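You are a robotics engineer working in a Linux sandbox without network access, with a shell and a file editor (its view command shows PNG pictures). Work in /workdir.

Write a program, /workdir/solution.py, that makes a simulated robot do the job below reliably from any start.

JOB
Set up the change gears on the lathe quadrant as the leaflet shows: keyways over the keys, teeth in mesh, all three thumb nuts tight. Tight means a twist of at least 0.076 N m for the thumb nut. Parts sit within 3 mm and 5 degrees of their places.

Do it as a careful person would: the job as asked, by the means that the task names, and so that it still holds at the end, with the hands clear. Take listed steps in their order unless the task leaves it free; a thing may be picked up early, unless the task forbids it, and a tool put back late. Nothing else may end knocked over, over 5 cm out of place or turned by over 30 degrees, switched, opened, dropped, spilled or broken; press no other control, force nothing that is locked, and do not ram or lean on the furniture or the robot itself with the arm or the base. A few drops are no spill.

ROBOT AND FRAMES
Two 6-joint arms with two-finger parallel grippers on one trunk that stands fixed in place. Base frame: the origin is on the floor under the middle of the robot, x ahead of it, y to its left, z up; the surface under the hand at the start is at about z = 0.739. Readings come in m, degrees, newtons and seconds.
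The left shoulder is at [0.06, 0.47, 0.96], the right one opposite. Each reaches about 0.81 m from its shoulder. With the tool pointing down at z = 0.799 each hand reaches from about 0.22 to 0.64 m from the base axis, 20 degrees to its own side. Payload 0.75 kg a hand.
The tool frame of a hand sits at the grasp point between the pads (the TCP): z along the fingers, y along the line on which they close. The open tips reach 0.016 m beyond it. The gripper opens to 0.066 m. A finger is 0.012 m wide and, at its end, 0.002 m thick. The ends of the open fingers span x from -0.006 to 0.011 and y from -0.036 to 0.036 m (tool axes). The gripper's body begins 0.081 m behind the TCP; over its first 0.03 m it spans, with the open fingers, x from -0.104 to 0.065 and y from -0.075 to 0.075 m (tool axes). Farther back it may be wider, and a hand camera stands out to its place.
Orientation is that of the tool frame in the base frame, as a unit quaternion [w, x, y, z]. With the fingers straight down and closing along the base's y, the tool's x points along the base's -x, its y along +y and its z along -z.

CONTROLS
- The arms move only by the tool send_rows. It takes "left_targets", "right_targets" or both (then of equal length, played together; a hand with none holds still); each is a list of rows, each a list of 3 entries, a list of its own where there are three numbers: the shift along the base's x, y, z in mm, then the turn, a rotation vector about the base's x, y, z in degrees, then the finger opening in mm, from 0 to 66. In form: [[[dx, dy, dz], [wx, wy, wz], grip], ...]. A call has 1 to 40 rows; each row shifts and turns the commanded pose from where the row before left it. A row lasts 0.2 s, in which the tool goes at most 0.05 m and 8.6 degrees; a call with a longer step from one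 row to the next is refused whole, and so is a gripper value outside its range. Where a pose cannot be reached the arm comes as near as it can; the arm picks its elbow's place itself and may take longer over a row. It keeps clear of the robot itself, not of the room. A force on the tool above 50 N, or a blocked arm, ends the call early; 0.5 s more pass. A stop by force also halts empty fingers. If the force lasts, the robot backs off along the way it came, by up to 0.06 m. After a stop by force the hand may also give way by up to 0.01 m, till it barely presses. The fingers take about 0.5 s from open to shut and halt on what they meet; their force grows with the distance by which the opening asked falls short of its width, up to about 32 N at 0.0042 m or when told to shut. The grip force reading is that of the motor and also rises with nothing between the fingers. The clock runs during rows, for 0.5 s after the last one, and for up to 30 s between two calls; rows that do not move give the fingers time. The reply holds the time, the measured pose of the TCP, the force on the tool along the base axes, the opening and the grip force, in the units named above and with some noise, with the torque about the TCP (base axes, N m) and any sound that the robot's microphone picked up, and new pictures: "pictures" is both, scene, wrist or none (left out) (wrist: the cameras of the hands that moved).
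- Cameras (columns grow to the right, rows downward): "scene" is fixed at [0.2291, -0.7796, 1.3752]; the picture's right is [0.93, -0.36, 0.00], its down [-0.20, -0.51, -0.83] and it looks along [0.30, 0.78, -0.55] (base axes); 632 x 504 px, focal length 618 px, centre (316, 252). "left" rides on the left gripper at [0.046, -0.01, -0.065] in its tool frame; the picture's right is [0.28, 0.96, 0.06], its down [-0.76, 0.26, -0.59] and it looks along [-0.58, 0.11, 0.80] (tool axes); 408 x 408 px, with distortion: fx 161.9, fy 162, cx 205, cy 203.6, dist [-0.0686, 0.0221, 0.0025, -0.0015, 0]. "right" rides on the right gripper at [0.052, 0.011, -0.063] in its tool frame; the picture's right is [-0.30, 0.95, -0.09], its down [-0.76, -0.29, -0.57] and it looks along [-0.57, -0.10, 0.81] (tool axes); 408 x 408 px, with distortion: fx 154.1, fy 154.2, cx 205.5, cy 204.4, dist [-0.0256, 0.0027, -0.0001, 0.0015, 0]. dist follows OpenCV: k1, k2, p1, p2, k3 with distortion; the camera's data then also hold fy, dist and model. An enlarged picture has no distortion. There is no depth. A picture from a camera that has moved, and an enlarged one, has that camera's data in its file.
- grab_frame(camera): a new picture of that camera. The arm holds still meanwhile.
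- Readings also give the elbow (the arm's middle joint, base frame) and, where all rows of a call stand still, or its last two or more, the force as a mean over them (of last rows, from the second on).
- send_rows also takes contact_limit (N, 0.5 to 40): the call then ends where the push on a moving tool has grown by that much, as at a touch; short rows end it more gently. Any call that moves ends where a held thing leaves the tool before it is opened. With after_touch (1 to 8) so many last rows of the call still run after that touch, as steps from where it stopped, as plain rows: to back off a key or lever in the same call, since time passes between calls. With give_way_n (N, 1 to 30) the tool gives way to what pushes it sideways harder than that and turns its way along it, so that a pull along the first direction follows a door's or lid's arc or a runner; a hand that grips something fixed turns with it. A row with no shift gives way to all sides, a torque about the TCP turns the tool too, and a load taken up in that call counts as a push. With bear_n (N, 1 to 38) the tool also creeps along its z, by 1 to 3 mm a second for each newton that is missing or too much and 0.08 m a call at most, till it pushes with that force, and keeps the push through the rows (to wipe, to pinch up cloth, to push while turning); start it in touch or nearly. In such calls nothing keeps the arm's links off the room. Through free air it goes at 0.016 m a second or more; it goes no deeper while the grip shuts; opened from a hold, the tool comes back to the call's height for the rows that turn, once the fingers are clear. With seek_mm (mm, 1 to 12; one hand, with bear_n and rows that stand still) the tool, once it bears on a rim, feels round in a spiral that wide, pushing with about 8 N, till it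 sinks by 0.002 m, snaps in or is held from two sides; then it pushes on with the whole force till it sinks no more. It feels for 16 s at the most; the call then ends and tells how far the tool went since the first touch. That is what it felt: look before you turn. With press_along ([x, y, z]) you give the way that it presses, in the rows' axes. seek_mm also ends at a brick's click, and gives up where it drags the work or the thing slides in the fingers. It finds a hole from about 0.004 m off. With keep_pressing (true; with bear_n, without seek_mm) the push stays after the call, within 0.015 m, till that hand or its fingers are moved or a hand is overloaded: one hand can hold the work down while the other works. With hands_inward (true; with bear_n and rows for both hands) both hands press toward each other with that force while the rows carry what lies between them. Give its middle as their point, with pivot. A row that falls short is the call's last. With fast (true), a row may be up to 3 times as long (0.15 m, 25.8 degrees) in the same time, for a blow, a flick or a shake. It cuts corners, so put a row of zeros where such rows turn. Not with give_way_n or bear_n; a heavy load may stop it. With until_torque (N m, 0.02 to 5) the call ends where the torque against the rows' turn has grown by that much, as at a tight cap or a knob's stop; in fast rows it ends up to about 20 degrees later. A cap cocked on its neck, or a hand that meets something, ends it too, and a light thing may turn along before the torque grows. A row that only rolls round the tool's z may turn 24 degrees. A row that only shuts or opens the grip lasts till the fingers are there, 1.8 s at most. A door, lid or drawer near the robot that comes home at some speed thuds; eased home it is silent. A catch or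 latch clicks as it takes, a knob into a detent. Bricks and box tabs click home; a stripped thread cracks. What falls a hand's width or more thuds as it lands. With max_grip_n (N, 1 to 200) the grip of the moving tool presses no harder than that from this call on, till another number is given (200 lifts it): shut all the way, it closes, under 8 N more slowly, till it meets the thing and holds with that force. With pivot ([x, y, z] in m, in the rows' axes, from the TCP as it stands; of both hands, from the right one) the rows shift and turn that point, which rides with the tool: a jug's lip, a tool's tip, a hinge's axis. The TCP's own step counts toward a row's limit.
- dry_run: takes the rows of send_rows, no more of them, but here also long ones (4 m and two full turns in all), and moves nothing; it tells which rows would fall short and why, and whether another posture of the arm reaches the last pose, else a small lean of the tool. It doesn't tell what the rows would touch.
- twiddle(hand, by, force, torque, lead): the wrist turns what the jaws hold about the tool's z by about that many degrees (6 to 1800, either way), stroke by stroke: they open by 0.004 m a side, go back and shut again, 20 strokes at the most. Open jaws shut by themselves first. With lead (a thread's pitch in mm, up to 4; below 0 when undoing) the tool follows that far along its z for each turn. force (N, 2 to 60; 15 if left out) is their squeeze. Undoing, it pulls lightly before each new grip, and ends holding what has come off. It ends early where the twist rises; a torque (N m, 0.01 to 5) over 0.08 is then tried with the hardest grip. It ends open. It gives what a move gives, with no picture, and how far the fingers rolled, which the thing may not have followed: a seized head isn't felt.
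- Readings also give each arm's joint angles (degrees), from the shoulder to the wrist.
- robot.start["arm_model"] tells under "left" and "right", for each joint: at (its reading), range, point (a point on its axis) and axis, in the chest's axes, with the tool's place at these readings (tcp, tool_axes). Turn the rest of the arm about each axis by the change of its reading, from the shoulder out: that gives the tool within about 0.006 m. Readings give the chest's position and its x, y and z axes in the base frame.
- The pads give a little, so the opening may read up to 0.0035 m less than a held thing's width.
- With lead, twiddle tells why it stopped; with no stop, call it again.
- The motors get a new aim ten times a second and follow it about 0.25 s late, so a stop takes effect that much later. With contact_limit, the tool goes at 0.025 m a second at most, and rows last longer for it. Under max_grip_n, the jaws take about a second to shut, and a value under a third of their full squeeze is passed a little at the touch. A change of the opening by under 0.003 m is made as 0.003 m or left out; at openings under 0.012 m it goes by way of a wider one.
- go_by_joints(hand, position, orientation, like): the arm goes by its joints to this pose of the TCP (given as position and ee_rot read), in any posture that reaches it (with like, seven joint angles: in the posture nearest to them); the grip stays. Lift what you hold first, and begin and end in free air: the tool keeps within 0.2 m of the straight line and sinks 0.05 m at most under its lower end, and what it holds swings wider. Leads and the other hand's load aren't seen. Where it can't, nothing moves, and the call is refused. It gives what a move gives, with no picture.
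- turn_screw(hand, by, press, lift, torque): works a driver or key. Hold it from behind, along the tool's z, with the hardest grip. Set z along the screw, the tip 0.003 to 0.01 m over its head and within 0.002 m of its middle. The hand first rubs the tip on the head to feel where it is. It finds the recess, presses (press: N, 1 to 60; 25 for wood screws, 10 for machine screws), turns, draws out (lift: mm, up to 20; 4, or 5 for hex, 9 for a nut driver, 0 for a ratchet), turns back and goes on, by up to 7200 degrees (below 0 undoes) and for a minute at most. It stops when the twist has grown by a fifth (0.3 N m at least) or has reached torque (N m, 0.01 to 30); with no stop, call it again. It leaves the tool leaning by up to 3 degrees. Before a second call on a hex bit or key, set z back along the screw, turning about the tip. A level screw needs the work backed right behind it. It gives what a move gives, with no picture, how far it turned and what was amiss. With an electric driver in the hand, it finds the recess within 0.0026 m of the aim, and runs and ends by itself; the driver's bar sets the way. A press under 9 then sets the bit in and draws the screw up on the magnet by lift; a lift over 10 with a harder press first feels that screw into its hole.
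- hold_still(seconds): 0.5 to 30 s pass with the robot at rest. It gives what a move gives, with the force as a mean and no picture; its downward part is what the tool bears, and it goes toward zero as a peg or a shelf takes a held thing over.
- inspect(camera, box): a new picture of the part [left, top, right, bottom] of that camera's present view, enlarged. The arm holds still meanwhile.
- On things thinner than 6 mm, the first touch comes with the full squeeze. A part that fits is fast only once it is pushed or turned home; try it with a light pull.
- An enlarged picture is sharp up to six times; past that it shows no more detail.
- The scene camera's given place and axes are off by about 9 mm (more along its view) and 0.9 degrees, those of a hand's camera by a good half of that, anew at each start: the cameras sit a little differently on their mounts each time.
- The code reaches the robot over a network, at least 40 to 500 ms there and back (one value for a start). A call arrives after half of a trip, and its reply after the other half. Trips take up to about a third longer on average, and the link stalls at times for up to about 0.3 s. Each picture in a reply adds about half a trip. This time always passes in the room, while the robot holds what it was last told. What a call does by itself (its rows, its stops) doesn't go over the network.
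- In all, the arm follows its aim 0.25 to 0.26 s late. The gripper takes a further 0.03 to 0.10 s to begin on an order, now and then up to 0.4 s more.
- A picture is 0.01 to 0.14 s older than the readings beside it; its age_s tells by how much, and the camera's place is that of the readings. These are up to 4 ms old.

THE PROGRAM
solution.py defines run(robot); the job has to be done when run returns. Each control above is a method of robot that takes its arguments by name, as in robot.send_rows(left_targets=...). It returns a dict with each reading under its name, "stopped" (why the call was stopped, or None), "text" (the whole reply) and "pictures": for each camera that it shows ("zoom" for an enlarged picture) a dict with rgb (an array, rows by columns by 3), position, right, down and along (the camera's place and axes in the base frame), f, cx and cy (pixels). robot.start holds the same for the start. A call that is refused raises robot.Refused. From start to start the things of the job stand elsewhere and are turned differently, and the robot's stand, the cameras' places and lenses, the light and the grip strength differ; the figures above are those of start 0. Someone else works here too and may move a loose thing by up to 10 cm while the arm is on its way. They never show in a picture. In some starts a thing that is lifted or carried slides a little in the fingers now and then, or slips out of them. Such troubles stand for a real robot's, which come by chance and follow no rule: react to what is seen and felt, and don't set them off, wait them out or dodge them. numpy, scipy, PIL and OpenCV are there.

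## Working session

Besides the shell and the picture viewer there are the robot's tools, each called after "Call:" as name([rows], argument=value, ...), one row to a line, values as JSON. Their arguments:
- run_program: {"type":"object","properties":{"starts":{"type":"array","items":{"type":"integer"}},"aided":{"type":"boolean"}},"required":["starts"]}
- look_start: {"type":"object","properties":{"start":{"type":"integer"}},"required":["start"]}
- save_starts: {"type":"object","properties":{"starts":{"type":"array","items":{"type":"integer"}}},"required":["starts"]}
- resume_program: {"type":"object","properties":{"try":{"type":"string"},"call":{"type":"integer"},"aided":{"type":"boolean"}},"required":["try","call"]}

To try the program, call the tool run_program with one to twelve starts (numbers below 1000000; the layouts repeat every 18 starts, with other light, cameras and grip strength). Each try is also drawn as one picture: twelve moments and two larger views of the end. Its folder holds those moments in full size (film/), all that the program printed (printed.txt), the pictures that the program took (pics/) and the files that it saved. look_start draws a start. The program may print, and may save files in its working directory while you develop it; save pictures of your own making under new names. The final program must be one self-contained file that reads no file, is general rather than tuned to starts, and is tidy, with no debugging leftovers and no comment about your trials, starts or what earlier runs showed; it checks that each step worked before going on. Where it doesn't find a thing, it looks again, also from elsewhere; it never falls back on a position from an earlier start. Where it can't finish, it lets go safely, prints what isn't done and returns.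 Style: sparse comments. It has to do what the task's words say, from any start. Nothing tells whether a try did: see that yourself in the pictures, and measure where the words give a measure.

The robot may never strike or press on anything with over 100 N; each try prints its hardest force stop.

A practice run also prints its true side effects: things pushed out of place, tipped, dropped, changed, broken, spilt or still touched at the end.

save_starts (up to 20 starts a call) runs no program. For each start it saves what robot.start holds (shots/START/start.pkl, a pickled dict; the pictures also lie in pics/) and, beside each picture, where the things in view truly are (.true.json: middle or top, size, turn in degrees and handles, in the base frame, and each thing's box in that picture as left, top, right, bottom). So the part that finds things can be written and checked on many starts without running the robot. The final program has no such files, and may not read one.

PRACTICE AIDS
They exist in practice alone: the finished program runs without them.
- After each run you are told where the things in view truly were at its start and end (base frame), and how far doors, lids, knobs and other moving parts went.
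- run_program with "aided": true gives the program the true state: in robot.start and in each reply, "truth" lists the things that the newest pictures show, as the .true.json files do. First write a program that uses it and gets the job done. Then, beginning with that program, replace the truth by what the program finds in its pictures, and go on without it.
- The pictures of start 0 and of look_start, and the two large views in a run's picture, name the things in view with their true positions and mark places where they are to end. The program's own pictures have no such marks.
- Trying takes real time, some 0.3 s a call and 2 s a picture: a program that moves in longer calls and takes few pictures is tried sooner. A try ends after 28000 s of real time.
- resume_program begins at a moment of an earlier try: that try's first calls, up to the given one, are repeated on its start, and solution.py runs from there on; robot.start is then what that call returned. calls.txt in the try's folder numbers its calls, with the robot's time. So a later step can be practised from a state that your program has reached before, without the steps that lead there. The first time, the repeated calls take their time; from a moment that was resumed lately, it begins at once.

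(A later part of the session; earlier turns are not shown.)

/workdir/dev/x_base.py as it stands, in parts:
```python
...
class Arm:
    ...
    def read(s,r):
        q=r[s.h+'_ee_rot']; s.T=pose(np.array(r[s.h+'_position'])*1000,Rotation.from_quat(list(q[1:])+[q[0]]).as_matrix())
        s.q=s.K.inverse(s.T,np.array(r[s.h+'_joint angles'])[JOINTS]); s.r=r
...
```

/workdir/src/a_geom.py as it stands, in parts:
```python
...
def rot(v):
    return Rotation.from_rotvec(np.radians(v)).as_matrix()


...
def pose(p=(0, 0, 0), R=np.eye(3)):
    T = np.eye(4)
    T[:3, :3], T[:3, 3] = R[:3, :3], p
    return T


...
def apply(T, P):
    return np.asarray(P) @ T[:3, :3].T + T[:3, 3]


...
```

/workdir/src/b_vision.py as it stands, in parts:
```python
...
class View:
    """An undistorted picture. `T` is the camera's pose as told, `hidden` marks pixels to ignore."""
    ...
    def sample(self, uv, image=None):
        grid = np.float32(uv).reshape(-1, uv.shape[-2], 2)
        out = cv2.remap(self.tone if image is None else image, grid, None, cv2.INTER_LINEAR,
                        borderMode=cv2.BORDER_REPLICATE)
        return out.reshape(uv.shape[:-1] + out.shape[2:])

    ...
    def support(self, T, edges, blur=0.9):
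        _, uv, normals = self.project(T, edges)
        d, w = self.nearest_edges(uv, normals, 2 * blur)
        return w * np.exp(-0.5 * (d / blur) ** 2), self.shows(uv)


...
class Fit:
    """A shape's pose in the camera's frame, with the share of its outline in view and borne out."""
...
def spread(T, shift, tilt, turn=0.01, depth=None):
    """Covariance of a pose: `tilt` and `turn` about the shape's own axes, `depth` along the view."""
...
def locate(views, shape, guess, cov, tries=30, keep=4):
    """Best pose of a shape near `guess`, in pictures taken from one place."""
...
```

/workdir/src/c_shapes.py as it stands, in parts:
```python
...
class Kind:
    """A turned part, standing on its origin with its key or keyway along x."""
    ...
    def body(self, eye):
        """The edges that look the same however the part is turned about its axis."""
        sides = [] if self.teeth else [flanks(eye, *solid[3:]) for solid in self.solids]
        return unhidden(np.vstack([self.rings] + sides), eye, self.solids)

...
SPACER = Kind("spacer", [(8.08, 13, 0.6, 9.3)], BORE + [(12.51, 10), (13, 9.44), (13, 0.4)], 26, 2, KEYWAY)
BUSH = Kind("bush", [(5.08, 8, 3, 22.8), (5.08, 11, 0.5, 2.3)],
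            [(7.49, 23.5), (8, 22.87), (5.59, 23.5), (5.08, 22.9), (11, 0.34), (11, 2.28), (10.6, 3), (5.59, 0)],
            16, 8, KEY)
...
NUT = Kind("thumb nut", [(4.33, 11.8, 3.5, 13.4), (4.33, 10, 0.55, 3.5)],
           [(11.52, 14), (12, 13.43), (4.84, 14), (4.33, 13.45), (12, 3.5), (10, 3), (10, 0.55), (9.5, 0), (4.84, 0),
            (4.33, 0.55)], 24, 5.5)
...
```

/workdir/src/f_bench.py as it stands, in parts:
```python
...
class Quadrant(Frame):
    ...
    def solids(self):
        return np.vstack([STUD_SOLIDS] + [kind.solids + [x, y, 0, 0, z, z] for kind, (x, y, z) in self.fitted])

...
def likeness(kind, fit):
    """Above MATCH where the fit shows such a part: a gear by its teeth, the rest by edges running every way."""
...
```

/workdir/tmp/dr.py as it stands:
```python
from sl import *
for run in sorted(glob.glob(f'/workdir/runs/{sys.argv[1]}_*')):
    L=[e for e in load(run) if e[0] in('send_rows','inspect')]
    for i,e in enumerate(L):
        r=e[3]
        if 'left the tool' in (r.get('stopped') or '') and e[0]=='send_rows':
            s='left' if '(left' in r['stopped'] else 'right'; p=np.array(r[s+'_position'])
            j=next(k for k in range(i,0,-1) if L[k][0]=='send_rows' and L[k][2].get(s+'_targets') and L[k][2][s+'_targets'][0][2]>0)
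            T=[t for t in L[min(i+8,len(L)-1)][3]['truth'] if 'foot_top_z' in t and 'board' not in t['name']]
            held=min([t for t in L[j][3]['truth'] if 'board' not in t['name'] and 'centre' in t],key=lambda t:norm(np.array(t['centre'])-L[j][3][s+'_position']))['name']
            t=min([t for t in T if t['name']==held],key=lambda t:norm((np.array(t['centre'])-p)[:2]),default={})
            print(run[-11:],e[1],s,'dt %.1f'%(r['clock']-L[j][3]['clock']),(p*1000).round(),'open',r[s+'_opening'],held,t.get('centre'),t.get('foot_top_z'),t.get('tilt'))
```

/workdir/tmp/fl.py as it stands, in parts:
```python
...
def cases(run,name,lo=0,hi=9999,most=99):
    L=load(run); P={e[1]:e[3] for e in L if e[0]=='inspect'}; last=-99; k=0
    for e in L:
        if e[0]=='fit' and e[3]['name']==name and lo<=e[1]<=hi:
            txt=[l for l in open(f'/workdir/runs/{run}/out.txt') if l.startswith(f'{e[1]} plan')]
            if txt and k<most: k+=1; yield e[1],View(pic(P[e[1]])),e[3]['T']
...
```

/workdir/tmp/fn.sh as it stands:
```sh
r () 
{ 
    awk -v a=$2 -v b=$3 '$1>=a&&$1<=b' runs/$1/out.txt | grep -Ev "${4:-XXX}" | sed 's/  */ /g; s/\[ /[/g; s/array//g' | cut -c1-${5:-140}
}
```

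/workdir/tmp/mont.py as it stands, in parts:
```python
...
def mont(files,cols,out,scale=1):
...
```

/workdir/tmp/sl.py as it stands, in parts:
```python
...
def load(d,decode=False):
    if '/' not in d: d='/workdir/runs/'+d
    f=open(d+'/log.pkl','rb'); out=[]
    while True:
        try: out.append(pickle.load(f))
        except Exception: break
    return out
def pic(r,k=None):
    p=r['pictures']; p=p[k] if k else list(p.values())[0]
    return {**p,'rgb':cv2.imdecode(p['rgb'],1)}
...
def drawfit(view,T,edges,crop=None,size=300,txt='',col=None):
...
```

View /workdir/tmp/a.png

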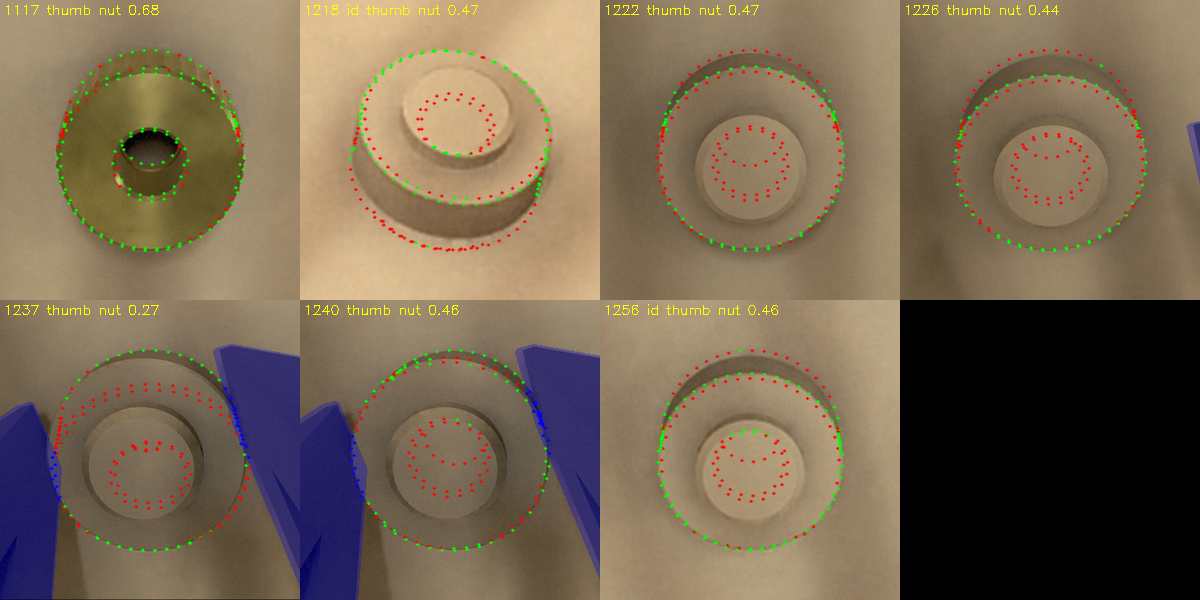

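```bash
cd /workdir && cat src/b_vision.py; cat dev/fit1.py | head -40; cd tmp; python3 dr.py 041
```

```text
from a_geom import *
#---


# ---------------------------------------------------------------- fitting shapes to pictures

class View:
    """An undistorted picture. `T` is the camera's pose as told, `hidden` marks pixels to ignore."""

    def __init__(self, pic):
        self.rgb, self.f = pic["rgb"], pic["f"]
        self.c = np.array([pic["cx"], pic["cy"]]) - 0.5
        self.size = np.array(self.rgb.shape[1::-1])
        axes = np.array([pic["right"], pic["down"], pic["along"]]).T
        self.T = pose(np.array(pic["position"]) * 1000, Rotation.from_matrix(axes).as_matrix())
        self.hidden = np.zeros(self.rgb.shape[:2], np.uint8)
        log = cv2.log(cv2.GaussianBlur(self.rgb.astype(np.float32), (0, 0), 0.8) + 20)
        self.tone = cv2.transform(log, np.float32([[.3, .55, .15], [1.2, -1.2, 0], [.4, .4, -.8]]))
        self.maps, self.q = {}, None

    def uv(self, P):
        return self.f * P[..., :2] / np.maximum(P[..., 2:], 1.0) + self.c

    def rays(self, uv):
        d = (np.asarray(uv, float) - self.c) / self.f
        return unit(np.concatenate([d, np.ones_like(d[..., :1])], -1))

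    def shows(self, uv):
        i = np.clip(uv, 0, self.size - 1).round().astype(int)
        return ((uv > 2) & (uv < self.size - 3)).all(-1) & (self.hidden[i[..., 1], i[..., 0]] == 0)

    def hide(self, uv):
        hull = cv2.convexHull(np.int32(np.clip(uv, -30000, 30000)))
        cv2.fillConvexPoly(self.hidden, hull, 1)
        cv2.polylines(self.hidden, [hull], True, 1, 7)

    def hide_edges(self, T, edges, width):
        P = apply(T, edges[:, :3])
        for uv, depth in zip(self.uv(P).round().astype(int).tolist(), P[:, 2]):
            cv2.circle(self.hidden, uv, int(width * self.f / depth) + 1, 1, -1)

    def sample(self, uv, image=None):
        grid = np.float32(uv).reshape(-1, uv.shape[-2], 2)
        out = cv2.remap(self.tone if image is None else image, grid, None, cv2.INTER_LINEAR,
                        borderMode=cv2.BORDER_REPLICATE)
        return out.reshape(uv.shape[:-1] + out.shape[2:])

    def project(self, T, edges):
        P = apply(T, edges[:, :3])
        uv = self.uv(P)
        t = unit(self.uv(P + 0.01 * edges[:, 3:6] @ T[:3, :3].T) - uv)
        return P, uv, np.c_[-t[:, 1], t[:, 0]]

    def edge_maps(self, step):
        """Evidence for an edge in each of eight directions, on a grid of `step` pixels."""
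        if step not in self.maps:
            tone = cv2.GaussianBlur(self.tone, (0, 0), max(0.3 * step, step - 2.2))
            gx, gy = cv2.Sobel(tone, -1, 1, 0) / 8, cv2.Sobel(tone, -1, 0, 1) / 8
            xx, xy, yy = (cv2.transform(g, np.ones((1, 3))) for g in (gx * gx, gx * gy, gy * gy))
            power, maps = xx + yy + 1e-9, []
            for a in np.arange(8) * np.pi / 8:
                c, s = float(np.cos(a)), float(np.sin(a))
                share = (c * c * xx + 2 * c * s * xy + s * s * yy) / power
                m = cv2.pow(share, 6) * power / (power + 0.015 ** 2)
                m = cv2.GaussianBlur(m, (0, 0), 0.5 * step) - 0.7 * cv2.blur(m, (8 * step + 9,) * 2)
                maps.append((m * (self.hidden == 0))[::step, ::step])
            self.maps[step] = np.array(maps)
        return self.maps[step]

    def nearest_edges(self, uv, normals, reach):
        """Distance along each normal to the likeliest edge, and how clear that edge is."""
        k = np.arange(-reach - 1.5, reach + 1.6, 0.5)
        grid = uv[:, None] + normals[:, None] * k[:, None]
        along = 1.5 * np.c_[normals[:, 1], -normals[:, 0]][:, None]
        left, mid, right = (self.sample(grid + j * along) for j in (-1, 0, 1))
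        profile = (left + mid + right) / 3
        slope = norm(profile[:, 2:] - profile[:, :-2], axis=2)
        askew = norm(right - left, axis=2)[:, 2:-2] / 3
        a, b, c = slope[:, :-2], slope[:, 1:-1], slope[:, 2:]
        peak = (b >= a) & (b > c)
        at = np.where(peak, k[2:-2] + 0.25 * (a - c) / np.minimum(a - 2 * b + c, -1e-9), 0)
        clear = peak * b * b / (b * b + 0.02 ** 2 + 6 * askew ** 2)
        best = np.arange(len(uv)), (clear * np.exp(-0.5 * (at / (0.6 * reach)) ** 2)).argmax(1)
        return at[best], clear[best] * self.shows(uv)

    def support(self, T, edges, blur=0.9):
        _, uv, normals = self.project(T, edges)
        d, w = self.nearest_edges(uv, normals, 2 * blur)
        return w * np.exp(-0.5 * (d / blur) ** 2), self.shows(uv)


def slide(view, T, edges, reach, step):
    """Scores of the shape's outline for every shift of up to `reach` grid cells."""
    maps = view.edge_maps(step)
    _, uv, normals = view.project(T, edges)
    bins = np.round(np.arctan2(normals[:, 1], normals[:, 0]) * 8 / np.pi).astype(int) % 8
    cells = {tuple(cell) for cell in np.c_[np.round(uv / step).astype(int) - reach, bins].tolist()}
    n = 2 * reach + 1
    total = np.zeros((n, n), np.float32)
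    for x, y, k in cells:
        x0, y0, x1, y1 = max(x, 0), max(y, 0), min(x + n, maps.shape[2]), min(y + n, maps.shape[1])
        if x0 < x1 and y0 < y1:
            total[y0 - y:y1 - y, x0 - x:x1 - x] += maps[k, y0:y1, x0:x1]
    return total / len(cells)


def shifted(view, T, pixels, depth):
    return pose(np.r_[pixels, 0] * depth / view.f) @ T


def refine(views, edges, T, guess, stiffness, reaches):
    for reach in reaches:
        rows = []
        for view in views:
            P, uv, normals = view.project(T, edges)
            d, w = view.nearest_edges(uv, normals, reach)
            G = np.c_[normals * view.f, -(normals * (uv - view.c)).sum(1)] / np.maximum(P[:, 2:], 1)
            rows.append(np.c_[G, np.radians(np.cross(P - T[:3, 3], G)), d, w])
        rows = np.vstack(rows)
        J, d, x, noise = rows[:, :6], rows[:, 6], np.zeros(6), max(0.4 * reach, 0.8)
        pull = stiffness @ offset(T, guess)
        for _ in range(4):
            w = rows[:, 7] / (1 + ((d - J @ x) / noise) ** 2) ** 2 / (2 * noise) ** 2
            x = np.linalg.solve(J.T @ (J * w[:, None]) + stiffness, J.T @ (w * d) - pull)
        T = nudge(T, x)
    return T, J.T @ (J * w[:, None])


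class Fit:
    """A shape's pose in the camera's frame, with the share of its outline in view and borne out."""

    def __init__(self, views, edges, T, info):
        hits, shown = (np.concatenate(x) for x in zip(*(v.support(T, edges) for v in views)))
        self.T, self.info, self.views = T, info, views
        self.seen, self.score = shown.mean(), hits.sum() / (shown.sum() + 10)
        self.merit = (hits - 0.15 * shown).mean()


def spread(T, shift, tilt, turn=0.01, depth=None):
    """Covariance of a pose: `tilt` and `turn` about the shape's own axes, `depth` along the view."""
    ray, axis = unit(T[:3, 3]), T[:3, 2]
    C = np.diag([shift ** 2] * 3 + [tilt ** 2] * 3).astype(float)
    C[:3, :3] += ((depth or shift) ** 2 - shift ** 2) * np.outer(ray, ray)
    C[3:, 3:] += (turn ** 2 - tilt ** 2) * np.outer(axis, axis)
    return C


def locate(views, shape, guess, cov, tries=30, keep=4):
    """Best pose of a shape near `guess`, in pictures taken from one place."""
    view, edges, stiffness = views[0], shape(inv(guess)[:3, 3]), inv(cov)
    P = apply(guess, edges[:, :3])
    inside = ((view.uv(P) > -60) & (view.uv(P) < view.size + 60)).all(1) & (P[:, 2] > 15)
    if inside.sum() < 12:
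        return Fit(views, edges, guess, np.zeros((6, 6)))
    depth, few = np.median(P[inside, 2]), edges[inside][::1 + inside.sum() // 220]
    pixels = min(2.5 * np.sqrt(min(cov[0, 0], cov[1, 1])) * view.f / depth + 6, 200)
    step, found = 2 if pixels < 50 else 3, []
    reach = int(pixels / step)
    draws = np.random.default_rng(1).standard_normal((tries, 6)) @ np.linalg.cholesky(cov).T
    ray = unit(guess[:3, 3])
    draws[:, :3], draws[0] = np.outer(draws[:, :3] @ ray, ray), 0
    k = np.arange(-reach, reach + 1) / reach
    fade = 1 - 0.1 * (k[:, None] ** 2 + k ** 2)
    for d in draws:
        T = nudge(guess, d)
        _, top, _, at = cv2.minMaxLoc(slide(view, T, few, reach, step) * fade)
        found.append((top, shifted(view, T, (np.array(at) - reach) * step, depth)))
    found.sort(key=lambda f: -f[0])
    starts, fits = [guess] + [f[1] for f in found[:keep]], []
    for _ in range(3):
        fits += [Fit([view], few, *refine([view], few, T, guess, stiffness, (6, 4, 3, 2))) for T in starts]
        T = max(fits, key=lambda f: f.merit - 0.002 * offset(f.T, guess) @ stiffness @ offset(f.T, guess)).T
        starts = [pose(T[:3, 3] * k, T) for k in (0.984, 1.016)]
    edges = shape(inv(T)[:3, 3])
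    return Fit(views, edges, *refine(views, edges, T, guess, stiffness, (4, 2.5, 2, 2)))
import os; os.environ['OPENBLAS_NUM_THREADS']='1'
import sys,pickle
sys.path[:0]=['/workdir/src','/workdir/tmp']
from b_vision import *
from mont import mont
from fit0 import circle,line,flanks,behind_ring,outline
def mk(v):
    p=dict(v['pic']); 
    if p['rgb'].ndim<3: p['rgb']=cv2.imdecode(p['rgb'],1)
    w=View(p); w.i=v['i']; w.cam=v['cam']; w.rd=v['rd']; return w
def darkmask(w): w.hidden=cv2.dilate(cv2.morphologyEx((w.rgb.max(2)<62).astype(np.uint8),cv2.MORPH_OPEN,np.ones((9,9))),np.ones((9,9)))
def draw(v,T,model,z=2,im=None,col=(255,255,0)):
    if im is None:
        im=cv2.resize(np.ascontiguousarray(v.rgb[:,:,::-1]),None,fx=z,fy=z,interpolation=cv2.INTER_CUBIC)
        im=(255*(im/255.)**.7).astype(np.uint8)
    E=model(inv(T)[:3,3]); P,u,n=v.project(T,E)
    for q in u[v.shows(u)]: cv2.circle(im,tuple((((q+.5)*z-.5)*16).astype(int).tolist()),10,col,-1,cv2.LINE_AA,4)
    cv2.putText(im,str(getattr(v,'i','')),(3,14),0,.5,(0,255,255),1)
    return im
def vis(M):
    def f(eye): E,m=M(eye); return E[m]
    return f
def bundle(VV,q,mkm,keys,rounds=4,L=2,sig=3.,tilt=3,turn=3):
    q0=dict(q)
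    for rd in range(rounds):
        H=np.eye(len(keys))/sig**2; g=np.array([q0[k]-q[k] for k in keys])/sig**2; M=mkm(q); Ms=[mkm({**q,k:q[k]+.01}) for k in keys]; sc=[]
        for v in VV:
            eye=inv(v.Q)[:3,3]; E,idx=M(eye); S=inv(spread(v.Q,10,tilt,turn))
            v.Q,_=refine([v],E[idx],v.Q,getattr(v,'G',v.Q),S,(L+1,L)); P,u,n=v.project(v.Q,E[idx]); r,w=v.nearest_edges(u,n,L); tu=u+n*r[:,None]
            def res(M,T): return ((tu-v.uv(apply(T,M(eye)[0][idx,:3])))*n).sum(1)
            A=np.array([(r-res(m,v.Q))/.01 for m in Ms]).T; B=np.array([(r-res(M,nudge(v.Q,e*.01)))/.01 for e in np.eye(6)]).T
            W=(w/(1+(r/(L*.5))**2)**2)[:,None]; K=A.T@(W*B)@inv(B.T@(W*B)+S)
            H+=A.T@(W*A)-K@B.T@(W*A); g+=A.T@(W[:,0]*r)-K@B.T@(W[:,0]*r); v.sc=Fit([v],E[idx],v.Q,0).score
        dx=np.linalg.solve(H,g)
        for k,d in zip(keys,dx): q[k]+=d*1.4
        print(round(np.mean([v.sc for v in VV]),3),end=' ')
    print({k:round(float(x),2) for k,x in q.items()})
def quad(q):
    O=outline(q); N=np.c_[O[:,4],-O[:,3],O[:,5]]; S=[(q['ax'],q['ay']),(q['bx'],q['by']),(q['cx'],q['cy'])]; B=(q['bossx'],0)
    lc=[(rot(q['la']*Z)@[a*q['lw'],b*q['lh'],0])[:2]+[q['lx'],q['ly']] for a,b in((-1,-1),(1,-1),(1,1),(-1,1))]
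/041_start1 163 left dt 22.6 [359.  52. 779.] open 0.0 lathe quadrant [0.38, -0.033, 0.759] [0.734, 0.783] 0
/041_start1 198 right dt 6.0 [ 367. -113.  774.] open 0.0 lathe quadrant [0.34, -0.03, 0.759] [0.734, 0.783] 0
041_start12 157 left dt 34.3 [393.  27. 772.] open 0.0 lathe quadrant [0.431, -0.05, 0.757] [0.731, 0.783] 0
041_start12 158 left dt 35.6 [393.  27. 772.] open 0.0 lathe quadrant [0.431, -0.05, 0.757] [0.731, 0.783] 0
041_start12 462 right dt 21.3 [306.   9. 812.] open 0.0 large iron gear [0.332, 0.045, 0.755] [0.75, 0.761] 0
/041_start3 414 right dt 5.5 [ 287. -275.  843.] open 0.0 small steel gear [0.284, -0.265, 0.754] [0.748, 0.759] 0
/041_start3 595 left dt 5.0 [571. 325. 842.] open 0.0 small brass gear [0.56, 0.323, 0.775] [0.756, 0.793] 24
/041_start3 1384 right dt 4.4 [ 290. -271.  818.] open 0.0 thumb nut [0.259, -0.282, 0.761] [0.745, 0.777] 90
/041_start3 2644 right dt 2.9 [ 288. -273.  793.] open 0.0 thumb nut [0.26, -0.282, 0.756] [0.748, 0.763] 180
/041_start4 362 left dt 17.1 [313.  -8. 849.] open 0.0 large iron gear [0.3, -0.006, 0.787] [0.765, 0.809] 30
/041_start5 137 left dt 42.0 [285.  48. 791.] open 0.0 lathe quadrant [0.299, -0.039, 0.771] [0.746, 0.796] 0
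/041_start7 298 left dt 12.0 [297. 271. 851.] open 0.0 large iron gear [0.266, 0.224, 0.75] [0.745, 0.754] 0
/041_start7 623 right dt 9.7 [ 447. -122.  846.] open 0.0 large fibre gear [0.469, -0.139, 0.75] [0.745, 0.754] 0
/041_start7 1100 right dt 11.6 [283.  -7. 818.] open 0.0 thumb nut [0.296, -0.024, 0.796] [0.79, 0.803] 0
/041_start9 196 left dt 38.2 [400.  35. 786.] open 0.0 lathe quadrant [0.378, -0.039, 0.771] [0.748, 0.794] 0
```

```bash
cd /workdir/tmp && cat > peg.py <<'E'
from sl import *; from mont import mont
L=load('043_start19'); P={e[1]:e[3] for e in L if e[0]!='fit' and isinstance(e[3],dict) and e[3].get('pictures')}
F={e[1]:e[3] for e in L if e[0]=='fit'}
print([ (t['name'],t['foot_top_z']) for t in P[0]['truth'] if 'foot_top_z' in t])
ns=[1218,1222,1226,1230,1256]
V=[View(pic(P[n])) for n in ns]
def mk(p):
    h,r2,h2,c=p
    return Kind('peg',[(-1,13,0,h-.2),(-1,r2,h,h+h2-c)],[(13,0),(13,h),(r2,h),(r2,h+h2-c),(r2-c,h+h2)],26,0)
def ev(p,show=False):
    K=mk(p); s=[];ims=[]
    for n,v in zip(ns,V):
        T=F[n]['T']@pose(13.43*Z); T=pose(T[:3,3]*13/12,T)@pose(-p[0]*Z)
        f=locate([v],K.body,T,spread(T,1,1,1,4),3,1); s.append(f.score)
        if show: ims.append(drawfit(v,f.T,K.body(inv(f.T)[:3,3]),1.3,380,f'{f.score:.2f}'))
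    if show: mont(ims[:3],3,'a.png')
    return np.mean(s)
p=np.array([10,7.5,5,1.])
best=ev(p)
for step in (1,.5,.25):
    for _ in range(2):
        for i in range(4):
            for d in (-2,-1,1,2):
                q=p.copy(); q[i]+=d*step*(1 if i in(0,2) else .3)
                if q[3]<.1: continue
                s=ev(q)
                if s>best: best,p=s,q
    print(p,best)
ev(p,True)
E
python3 peg.py
```

```text
[('lathe quadrant', [0.734, 0.783]), ('keyed bush', [0.746, 0.77]), ('keyed bush', [0.734, 0.758]), ('keyed bush', [0.746, 0.77]), ('small steel gear', [0.754, 0.764]), ('large iron gear', [0.754, 0.764]), ('small brass gear', [0.754, 0.764]), ('large fibre gear', [0.754, 0.764]), ('gear spacer', [0.754, 0.764]), ('gear spacer', [0.754, 0.764]), ('thumb nut', [0.746, 0.76]), ('thumb nut', [0.746, 0.76]), ('thumb nut', [0.746, 0.76]), ('gear parts board', [0.734, 0.758]), ('gear parts board', [0.734, 0.758])]
[8.  7.5 5.  1. ] 0.5956675969629162
[8.   7.65 5.   1.15] 0.6298518513667908
[8.25 7.65 4.75 1.15] 0.6339013351470266
```

View /workdir/tmp/a.png

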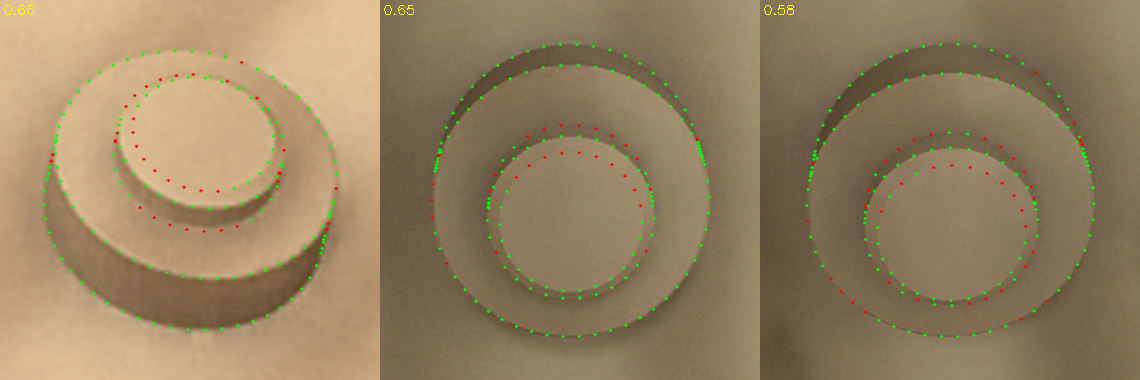

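```bash
cd /workdir/tmp && cat > peg2.py <<'E'
from sl import *; from mont import mont
import re
PEG=Kind('peg',[(-1,13,0,7.8),(-1,7.6,8,10.9)],[(13,0),(13,8),(7.6,8),(7.6,10.9),(6.5,12)],26,0)
K={'thumb nut':NUT,'spacer':SPACER,'bush':BUSH}
def rival(kind,fit):
    T=fit.T
    if T[:3,2]@T[:3,3]>0: T=T@pose(kind.height*Z,rot(180*X))
    T=T@pose(kind.height*Z); T=pose(T[:3,3]*PEG.radius/kind.radius,T)@pose(-8*Z)
    return locate(fit.views,PEG.body,T,spread(T,2,3,1,5),6,2)
for run in sys.argv[1:]:
    L=load(run); P={e[1]:e[3] for e in L if e[0]!='fit' and isinstance(e[3],dict) and e[3].get('pictures')}
    txt=open(f'/workdir/runs/{run}/out.txt').read().split('\n'); good=[];bad=[]
    for e in L:
        if e[0]!='fit': continue
        f=e[3]; nm=f['name'].replace('id ','')
        if nm not in K or f['score']<.33 or e[1] not in P: continue
        l=[l for l in txt if l.startswith(f'{e[1]} ') and (' id ' in l or ' look ' in l)]
        if not l: continue
        m=re.findall(r'\[([^\]]*)\]$',l[0].strip())
        if not m: continue
        err=np.array(m[0].split(),float)
        v=View(pic(P[e[1]])); v.hidden=cv2.imdecode(f['hidden'],0)
        fit=Fit([v],K[nm].body(inv(f['T'])[:3,3]),f['T'],0); r=rival(K[nm],fit)
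        (good if norm(err[:2])<25 else bad).append((round(r.merit-fit.merit,2),e[1],nm[:6],round(fit.merit,2)))
    print(run,len(good),'true worst',[tuple(map(lambda x:x if isinstance(x,(str,int)) else float(x),g)) for g in sorted(good)[-3:]],'| false',len(bad),[tuple(map(lambda x:x if isinstance(x,(str,int)) else float(x),g)) for g in sorted(bad)[:6]],flush=True)
E
python3 peg2.py 043_start19 043_start22 043_start23 043_start18 043_start6 041_start3 041_start12
```

```text
043_start19 48 true worst [(-0.15, 64, 'spacer', 0.48), (-0.03, 638, 'spacer', 0.19), (0.01, 637, 'spacer', 0.16)] | false 9 [(-0.01, 1186, 'thumb ', 0.16), (0.13, 1230, 'thumb ', 0.23), (0.18, 1226, 'thumb ', 0.18), (0.19, 1265, 'thumb ', 0.21), (0.23, 1262, 'thumb ', 0.22), (0.24, 1218, 'thumb ', 0.27)]
043_start22 241 true worst [(-0.06, 1135, 'thumb ', 0.21), (-0.05, 1133, 'thumb ', 0.14), (-0.03, 1125, 'thumb ', 0.24)] | false 4 [(-0.01, 3408, 'thumb ', 0.22), (0.01, 3405, 'thumb ', 0.25), (0.03, 3401, 'thumb ', 0.26), (0.08, 3267, 'thumb ', 0.29)]
043_start23 39 true worst [(-0.16, 539, 'spacer', 0.49), (-0.15, 69, 'spacer', 0.51), (-0.12, 741, 'spacer', 0.48)] | false 3 [(-0.14, 858, 'thumb ', 0.21), (-0.06, 857, 'thumb ', 0.19), (0.14, 878, 'thumb ', 0.3)]
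043_start18 49 true worst [(-0.06, 330, 'bush', 0.22), (-0.05, 331, 'bush', 0.22), (0.04, 333, 'bush', 0.22)] | false 1 [(-0.09, 865, 'bush', 0.38)]
043_start6 32 true worst [(-0.12, 488, 'spacer', 0.4), (-0.12, 883, 'spacer', 0.51), (-0.12, 1270, 'thumb ', 0.31)] | false 0 []
041_start3 211 true worst [(-0.11, 1396, 'thumb ', 0.26), (-0.11, 1400, 'thumb ', 0.24), (-0.09, 1406, 'thumb ', 0.21)] | false 0 []
041_start12 41 true worst [(-0.17, 863, 'spacer', 0.51), (-0.17, 1176, 'spacer', 0.47), (-0.13, 1172, 'spacer', 0.5)] | false 0 []
```

```bash
cd /workdir/tmp && python3 sf.py 043_start19 637 638 043_start22 1125 1135 3267 3401 043_start23 857 878 043_start18 330 333 865 size=290 cols=4; cd ..; . tmp/fn.sh; r 043_start19 625 660 'lower|close_in|look . quad' 150 | head -30
```

```text
630 look right quadrant 0.53 seen 1.00 inn [0.2 -0.6 -0.3 -0.1 -0. -0. ] err [-2.1 2.5 -1.6 0.5]
634 id right [292. -37. 769.] 0.75 spacer 0.76 [-3.5 0.3 6. 106.5]
635 id right [292. -37. 782.] 0.73 spacer 0.79 [-3.4 0.3 5.9 137.3]
636 id right [296. -36. 782.] 0.32 spacer 0.84 [0.3 1.2 12.8 -133.2]
637 id right [297. -35. 769.] 0.39 spacer 0.74 [1. 2. 5.1 -103.3]
638 id right [301. -31. 756.] 0.40 spacer 0.75 [0.5 2.8 5.7 -72.9]
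639 id right [301. -75. 744.] 0.03 spacer 0.93 [5.6 -37.5 -21.6 13.6]
640 id right [300. -43. 739.] 0.22 spacer 0.73 [2.9 -5.4 -25.6 166.9]
641 id right [318. 40. 760.] 0.09 spacer 0.64 [21.7 77.3 -4.2 108.6]
642 id right [312. 32. 787.] 0.13 spacer 0.77 [14.4 70.3 18.7 108.7]
643 id right [294. -37. 787.] 0.31 spacer 0.81 [-0.6 -1. 11.4 -163.2]
644 id right [299. -41. 739.] 0.25 spacer 0.77 [6.1 -2.7 -29.6 -104.6]
645 id right [323. 46. 744.] 0.07 spacer 0.65 [26.5 83.5 -21.9 108.6]
647 look right quadrant 0.52 seen 0.92 inn [0.3 0.1 0. 0. -0. 0. ] err [-1.9 2.8 -1.3 0.5]
648 measure right spacer 0.32 seen 1.00 inn [0.6 0.6 1.8 0.5 -0.1 -0.1] err [-2.7 1. 7.8 -1.2]
649 measure right spacer 0.36 seen 1.00 inn [0.7 0.6 -0. 1.6 -0.5 -1. ] err [-2.7 1. 5.9 -2.1]
649 keyed spacer 0.00 -0.90 -2.89
649 EXAMINE spacer C [-0.4 0.8 37. 0.9 1.5 -3.6] F0 q-76 bus 294,-39 752 y-2 t0|spa 296,-37 764 y-1 t29
652 look right quadrant 0.53 seen 0.96 inn [0.2 -0.2 -0.1 -0. -0.1 0. ] err [-1.7 2.6 -1.4 0.6]
660 press 5 33.76 [-0.3 1.2 -0. 0.3 -0.2 0.1] F9 q-76 bus 294,-39 752 y-3 t0|spa 296,-37 763 y-5 t30
```

View /workdir/tmp/a.png

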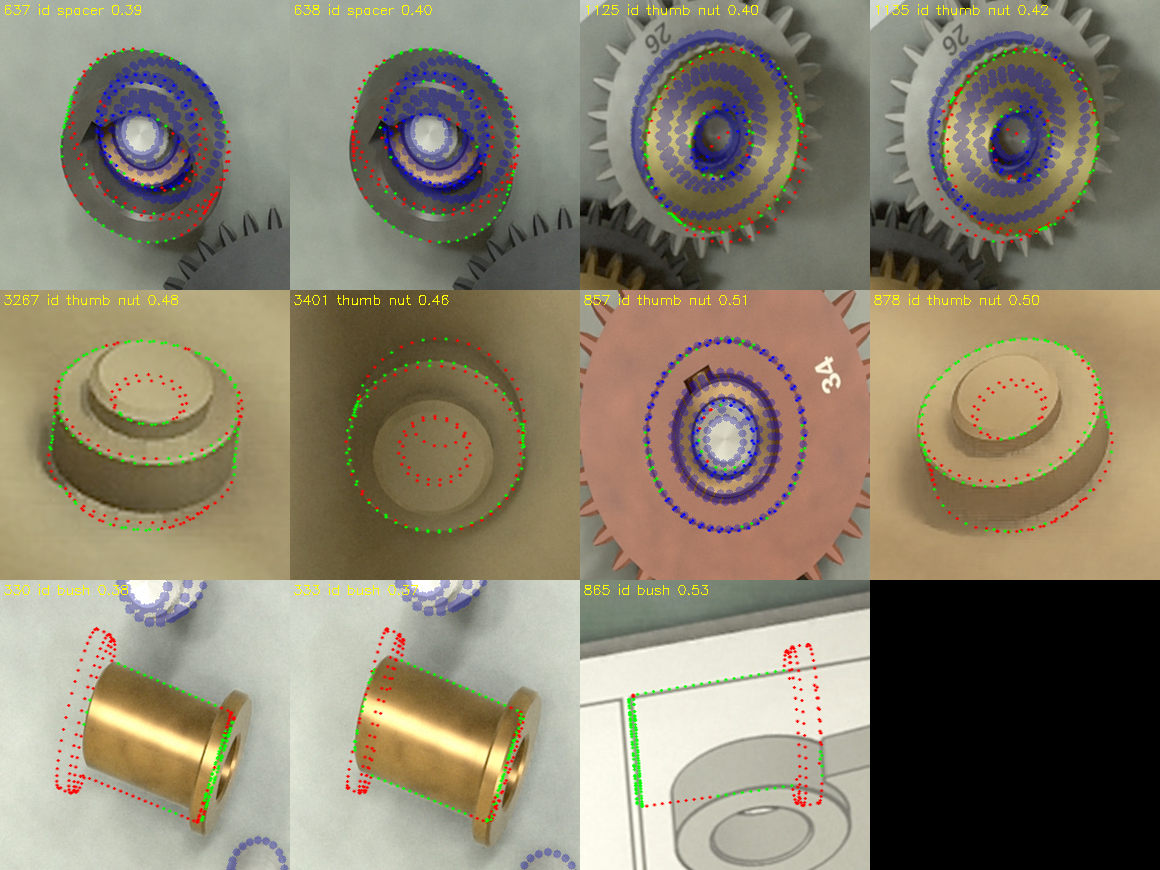

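```bash
cd /workdir/tmp && cat > peg3.py <<'E'
from sl import *; from mont import mont
import re
K={'thumb nut':NUT,'spacer':SPACER,'bush':BUSH}
def contrast(view,T,edges):
    uv=view.uv(apply(T,edges[:,:3])); uv=uv[ConvexHull(uv).vertices]; c=uv.mean(0)
    inside,outside=(np.median(view.sample(c+(uv-c)*np.linspace(*k,6)[:,None,None]),axis=(0,1)) for k in((.45,.9),(1.15,1.4)))
    return inside-outside
for run in sys.argv[1:]:
    L=load(run); P={e[1]:e[3] for e in L if e[0]!='fit' and isinstance(e[3],dict) and e[3].get('pictures')}
    txt=open(f'/workdir/runs/{run}/out.txt').read().split('\n'); good=[];bad=[]
    for e in L:
        if e[0]!='fit': continue
        f=e[3]; nm=f['name'].replace('id ','')
        if nm not in K or f['score']<.33 or e[1] not in P: continue
        l=[l for l in txt if l.startswith(f'{e[1]} ') and (' id ' in l or ' look ' in l)]
        if not l: continue
        m=re.findall(r'\[([^\]]*)\]$',l[0].strip())
        if not m: continue
        err=np.array(m[0].split(),float)
        v=View(pic(P[e[1]])); d=contrast(v,f['T'],K[nm].body(inv(f['T'])[:3,3]))
        (good if norm(err[:2])<25 else bad).append(f"{norm(d*[.5,1,1]):.2f} {e[1]} {nm[:3]} {d.round(2)}")
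    print(run,len(good),'true',*sorted(good)[:3],'\n     false',len(bad),*sorted(bad)[-3:],flush=True)
E
python3 peg3.py 043_start19 043_start22 043_start23 043_start18 043_start6 043_start20 043_start21 043_start15 041_start3 041_start12 041_start10 041_start7 041_start1 | sed 's/  */ /g'
```

```text
043_start19 48 true 0.15 1065 spa [-0.28 0.05 0.02] 0.16 1082 spa [-0.29 0.06 0.03] 0.18 712 spa [-0.34 0.06 0.01] 
 false 9 0.07 1230 thu [-0.13 -0. -0.01] 0.08 1218 thu [-0.14 0.03 0.01] 0.11 1265 thu [-0.22 0.01 0. ]
043_start22 241 true 0.15 1030 spa [-0.13 0.14 0.01] 0.15 1036 spa [-0.15 0.13 0.03] 0.18 3279 thu [-0.02 0.02 0.18] 
 false 4 0.06 3408 thu [ 0.1 -0.02 -0.04] 0.09 3267 thu [-0.17 0.02 0.01] 0.11 3405 thu [ 0.2 -0.02 -0.02]
043_start23 39 true 0.13 1010 thu [-0.09 -0. 0.12] 0.13 1014 thu [-0.11 -0. 0.12] 0.14 1016 thu [-0.13 -0. 0.12] 
 false 3 0.02 878 thu [ 0.03 -0. 0.01] 0.07 857 thu [-0.04 0. 0.07] 0.08 858 thu [-0.04 -0. 0.07]
043_start18 49 true 0.30 67 spa [-0.47 -0.12 -0.13] 0.30 72 spa [-0.48 -0.12 -0.12] 0.37 79 thu [-0.45 0.03 0.29] 
 false 1 0.02 865 bus [ 0.04 -0. -0. ]
043_start6 32 true 0.29 183 bus [-0.41 0.14 0.16] 0.30 484 spa [-0.24 -0.21 -0.18] 0.30 488 spa [-0.25 -0.2 -0.19] 
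 false 0
043_start20 75 true 0.05 1855 thu [-0.05 -0.02 -0.04] 0.07 1350 thu [ 0.13 0.02 -0.02] 0.08 1346 thu [ 0.07 0.03 -0.06] 
 false 33 0.09 1731 thu [-0.1 -0.05 -0.05] 0.09 1813 thu [-0.17 -0.01 -0.02] 0.09 1835 thu [-0.11 -0.05 -0.05]
043_start21 55 true 0.05 1302 thu [0. 0. 0.05] 0.05 1307 thu [-0.02 -0. 0.05] 0.13 925 spa [-0. 0.13 0.01] 
 false 1 0.08 1304 thu [-0.05 -0.01 0.07]
043_start15 29 true 0.27 280 bus [-0.42 0.16 0.04] 0.30 284 bus [-0.49 0.17 0.05] 0.31 70 bus [-0.49 0.18 0.05] 
 false 0
041_start3 211 true 0.24 238 bus [-0.37 0.1 0.11] 0.27 154 bus [-0.36 0.13 0.15] 0.27 242 bus [-0.44 0.11 0.11] 
 false 0
041_start12 41 true 0.28 253 bus [-0.48 0.11 0.1 ] 0.28 257 bus [-0.47 0.11 0.1 ] 0.30 1623 thu [-0.1 0.09 0.28] 
 false 0
041_start10 41 true 0.22 1095 thu [-0.23 0.03 0.19] 0.23 1099 thu [-0.15 0.04 0.21] 0.23 1102 thu [-0.11 0.05 0.22] 
 false 0
041_start7 32 true 0.25 1020 thu [-0.32 0.09 0.17] 0.25 739 thu [-0.14 0.12 0.21] 0.26 735 thu [-0.25 0.11 0.19] 
 false 0
041_start1 35 true 0.07 1265 thu [0.05 0. 0.07] 0.08 1255 thu [ 0.09 -0.01 0.07] 0.08 1259 thu [ 0.09 -0. 0.06] 
 false 0
```

```bash
cd /workdir/tmp && python3 sf.py 043_start20 1855 1350 1346 1731 1813 043_start21 1302 1304 041_start1 1265 1255 043_start23 1010 043_start19 1265 043_start22 3405 size=290 cols=4 crop=2.2
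```

```text
(no output)
```

View /workdir/tmp/a.png

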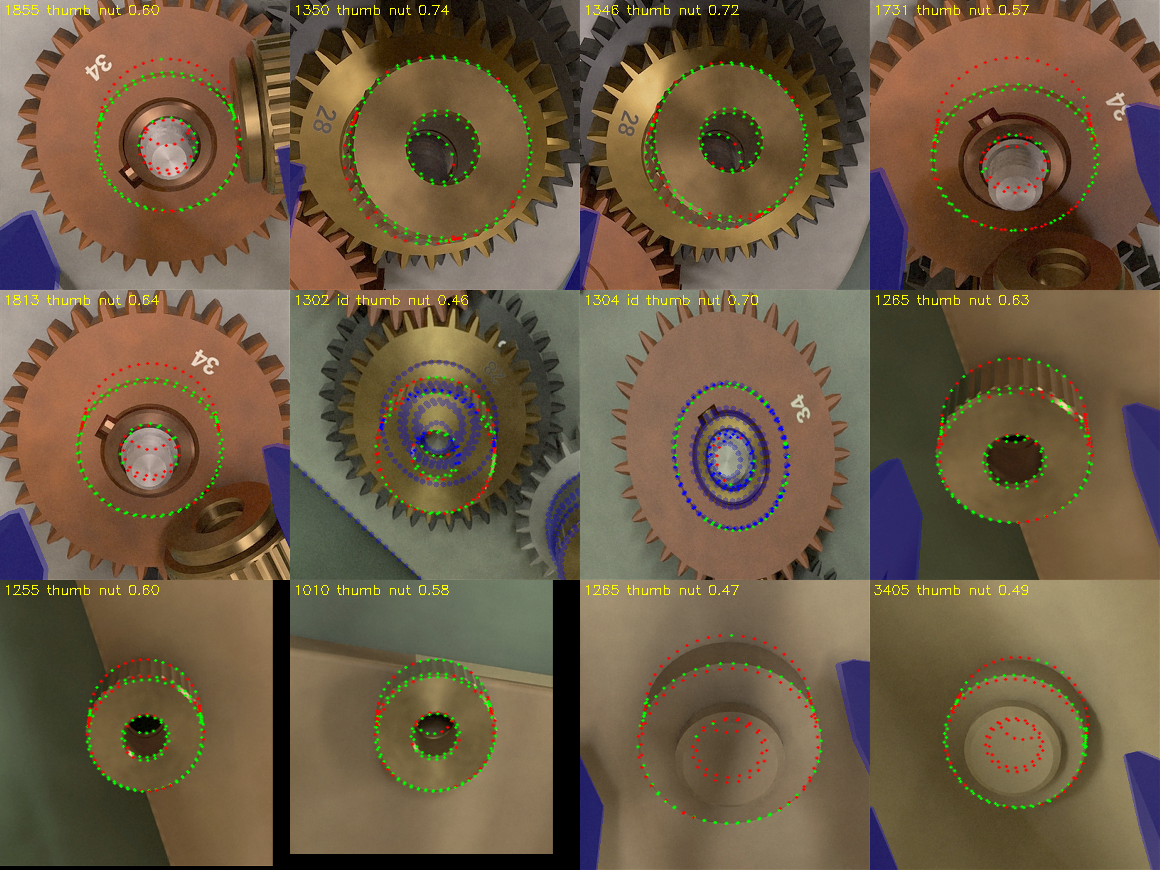

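```bash
cd /workdir/tmp && cat > peg4.py <<'E'
from sl import *; from mont import mont
from f_bench import likeness
import re
K={'thumb nut':NUT,'spacer':SPACER,'bush':BUSH}
def bore(view,T,kind):
    edges=kind.body(inv(T)[:3,3]); edges=edges[norm(edges[:,:2],axis=1)<kind.solids[0,2]+1]
    if len(edges)<5: return 1,0
    hits,shown=view.support(T,edges,max(0.25*view.f/norm(T[:3,3]),0.9))
    return (hits.sum()+4)/(shown.sum()+8),shown.sum()
for run in sys.argv[1:]:
    L=load(run); P={e[1]:e[3] for e in L if e[0]!='fit' and isinstance(e[3],dict) and e[3].get('pictures')}
    txt=open(f'/workdir/runs/{run}/out.txt').read().split('\n'); good=[];bad=[];sp=[]
    for e in L:
        if e[0]!='fit': continue
        f=e[3]; nm=f['name'].replace('id ','')
        if nm not in K or f['score']<.33 or e[1] not in P: continue
        l=[l for l in txt if l.startswith(f'{e[1]} ') and (' id ' in l or ' look ' in l)]
        if not l: continue
        m=re.findall(r'\[([^\]]*)\]$',l[0].strip())
        if not m: continue
        err=np.array(m[0].split(),float)
        v=View(pic(P[e[1]])); v.hidden=cv2.imdecode(f['hidden'],0); b,n=bore(v,f['T'],K[nm])
        (good if norm(err[:2])<25 else bad).append(f"{b:.2f}/{n} {e[1]} {nm[:3]};")
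        if norm(err[:2])>25 and run[-2:] in('19','22'):
            T=f['T']@pose(13.43*Z); T=pose(T[:3,3]*13/12,T)@pose(-9.5*Z); g=locate([v],SPACER.body,T,spread(T,2,1,1,5),10,2); sp.append(f'{likeness(SPACER,g):.2f},{bore(v,g.T,SPACER)[0]:.2f}')
    print(run,len(good),'true',*sorted(good)[:4],'| false',len(bad),*sorted(bad)[-4:],'| spacer',*sp,flush=True)
E
python3 peg4.py 043_start19 043_start22 043_start23 043_start18 043_start6 043_start20 043_start21 043_start15 041_start3 041_start12 041_start10 041_start7 041_start1 | sed 's/  */ /g'
```

```text
043_start19 48 true 0.38/28 638 spa; 0.38/33 637 spa; 0.50/77 69 spa; 0.52/42 70 thu; | false 9 0.22/40 1265 thu; 0.24/41 1262 thu; 0.25/36 1218 thu; 0.44/7 1186 thu; | spacer 0.34,0.53 0.42,0.17 0.52,0.32 0.45,0.26 0.50,0.26 0.48,0.31 0.51,0.31 0.50,0.25 0.47,0.25
043_start22 241 true 0.28/19 1133 thu; 0.48/41 1373 thu; 0.48/84 1030 spa; 0.49/36 2275 thu; | false 4 0.17/41 3405 thu; 0.18/42 3401 thu; 0.19/41 3408 thu; 0.30/36 3267 thu; | spacer 0.56,0.44 0.48,0.31 0.53,0.31 0.52,0.30
043_start23 39 true 0.53/36 91 thu; 0.53/73 69 spa; 0.54/36 72 thu; 0.55/42 295 bus; | false 3 0.27/36 878 thu; 0.51/12 858 thu; 0.56/13 857 thu; | spacer
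043_start18 49 true 0.29/29 323 bus; 0.31/29 324 bus; 0.36/22 337 bus; 0.37/22 284 bus; | false 1 0.79/52 865 bus; | spacer
043_start6 32 true 0.48/36 72 thu; 0.51/36 69 thu; 0.52/36 65 thu; 0.53/43 929 thu; | false 0 | spacer
043_start20 75 true 0.29/56 585 spa; 0.32/38 1004 spa; 0.34/38 647 spa; 0.38/44 644 spa; | false 33 0.53/42 1888 thu; 0.53/44 1952 thu; 0.55/41 1833 thu; 0.55/41 1835 thu; | spacer
043_start21 55 true 0.23/15 1460 thu; 0.27/23 1462 thu; 0.46/28 1307 thu; 0.49/82 925 spa; | false 1 0.43/11 1304 thu; | spacer
043_start15 29 true 0.57/42 66 bus; 0.58/36 69 thu; 0.58/42 346 bus; 0.59/36 72 thu; | false 0 | spacer
041_start3 211 true 0.38/40 2662 thu; 0.40/42 2657 thu; 0.40/42 2666 thu; 0.45/44 2654 thu; | false 0 | spacer
041_start12 41 true 0.55/73 67 spa; 0.56/36 74 thu; 0.58/36 68 thu; 0.59/36 63 thu; | false 0 | spacer
041_start10 41 true 0.48/36 83 thu; 0.50/36 806 thu; 0.50/81 67 spa; 0.52/31 815 thu; | false 0 | spacer
041_start7 32 true 0.48/78 64 spa; 0.53/36 71 thu; 0.55/36 72 thu; 0.56/42 69 bus; | false 0 | spacer
041_start1 35 true 0.49/78 62 spa; 0.53/42 64 bus; 0.56/36 66 thu; 0.56/81 68 spa; | false 0 | spacer
```

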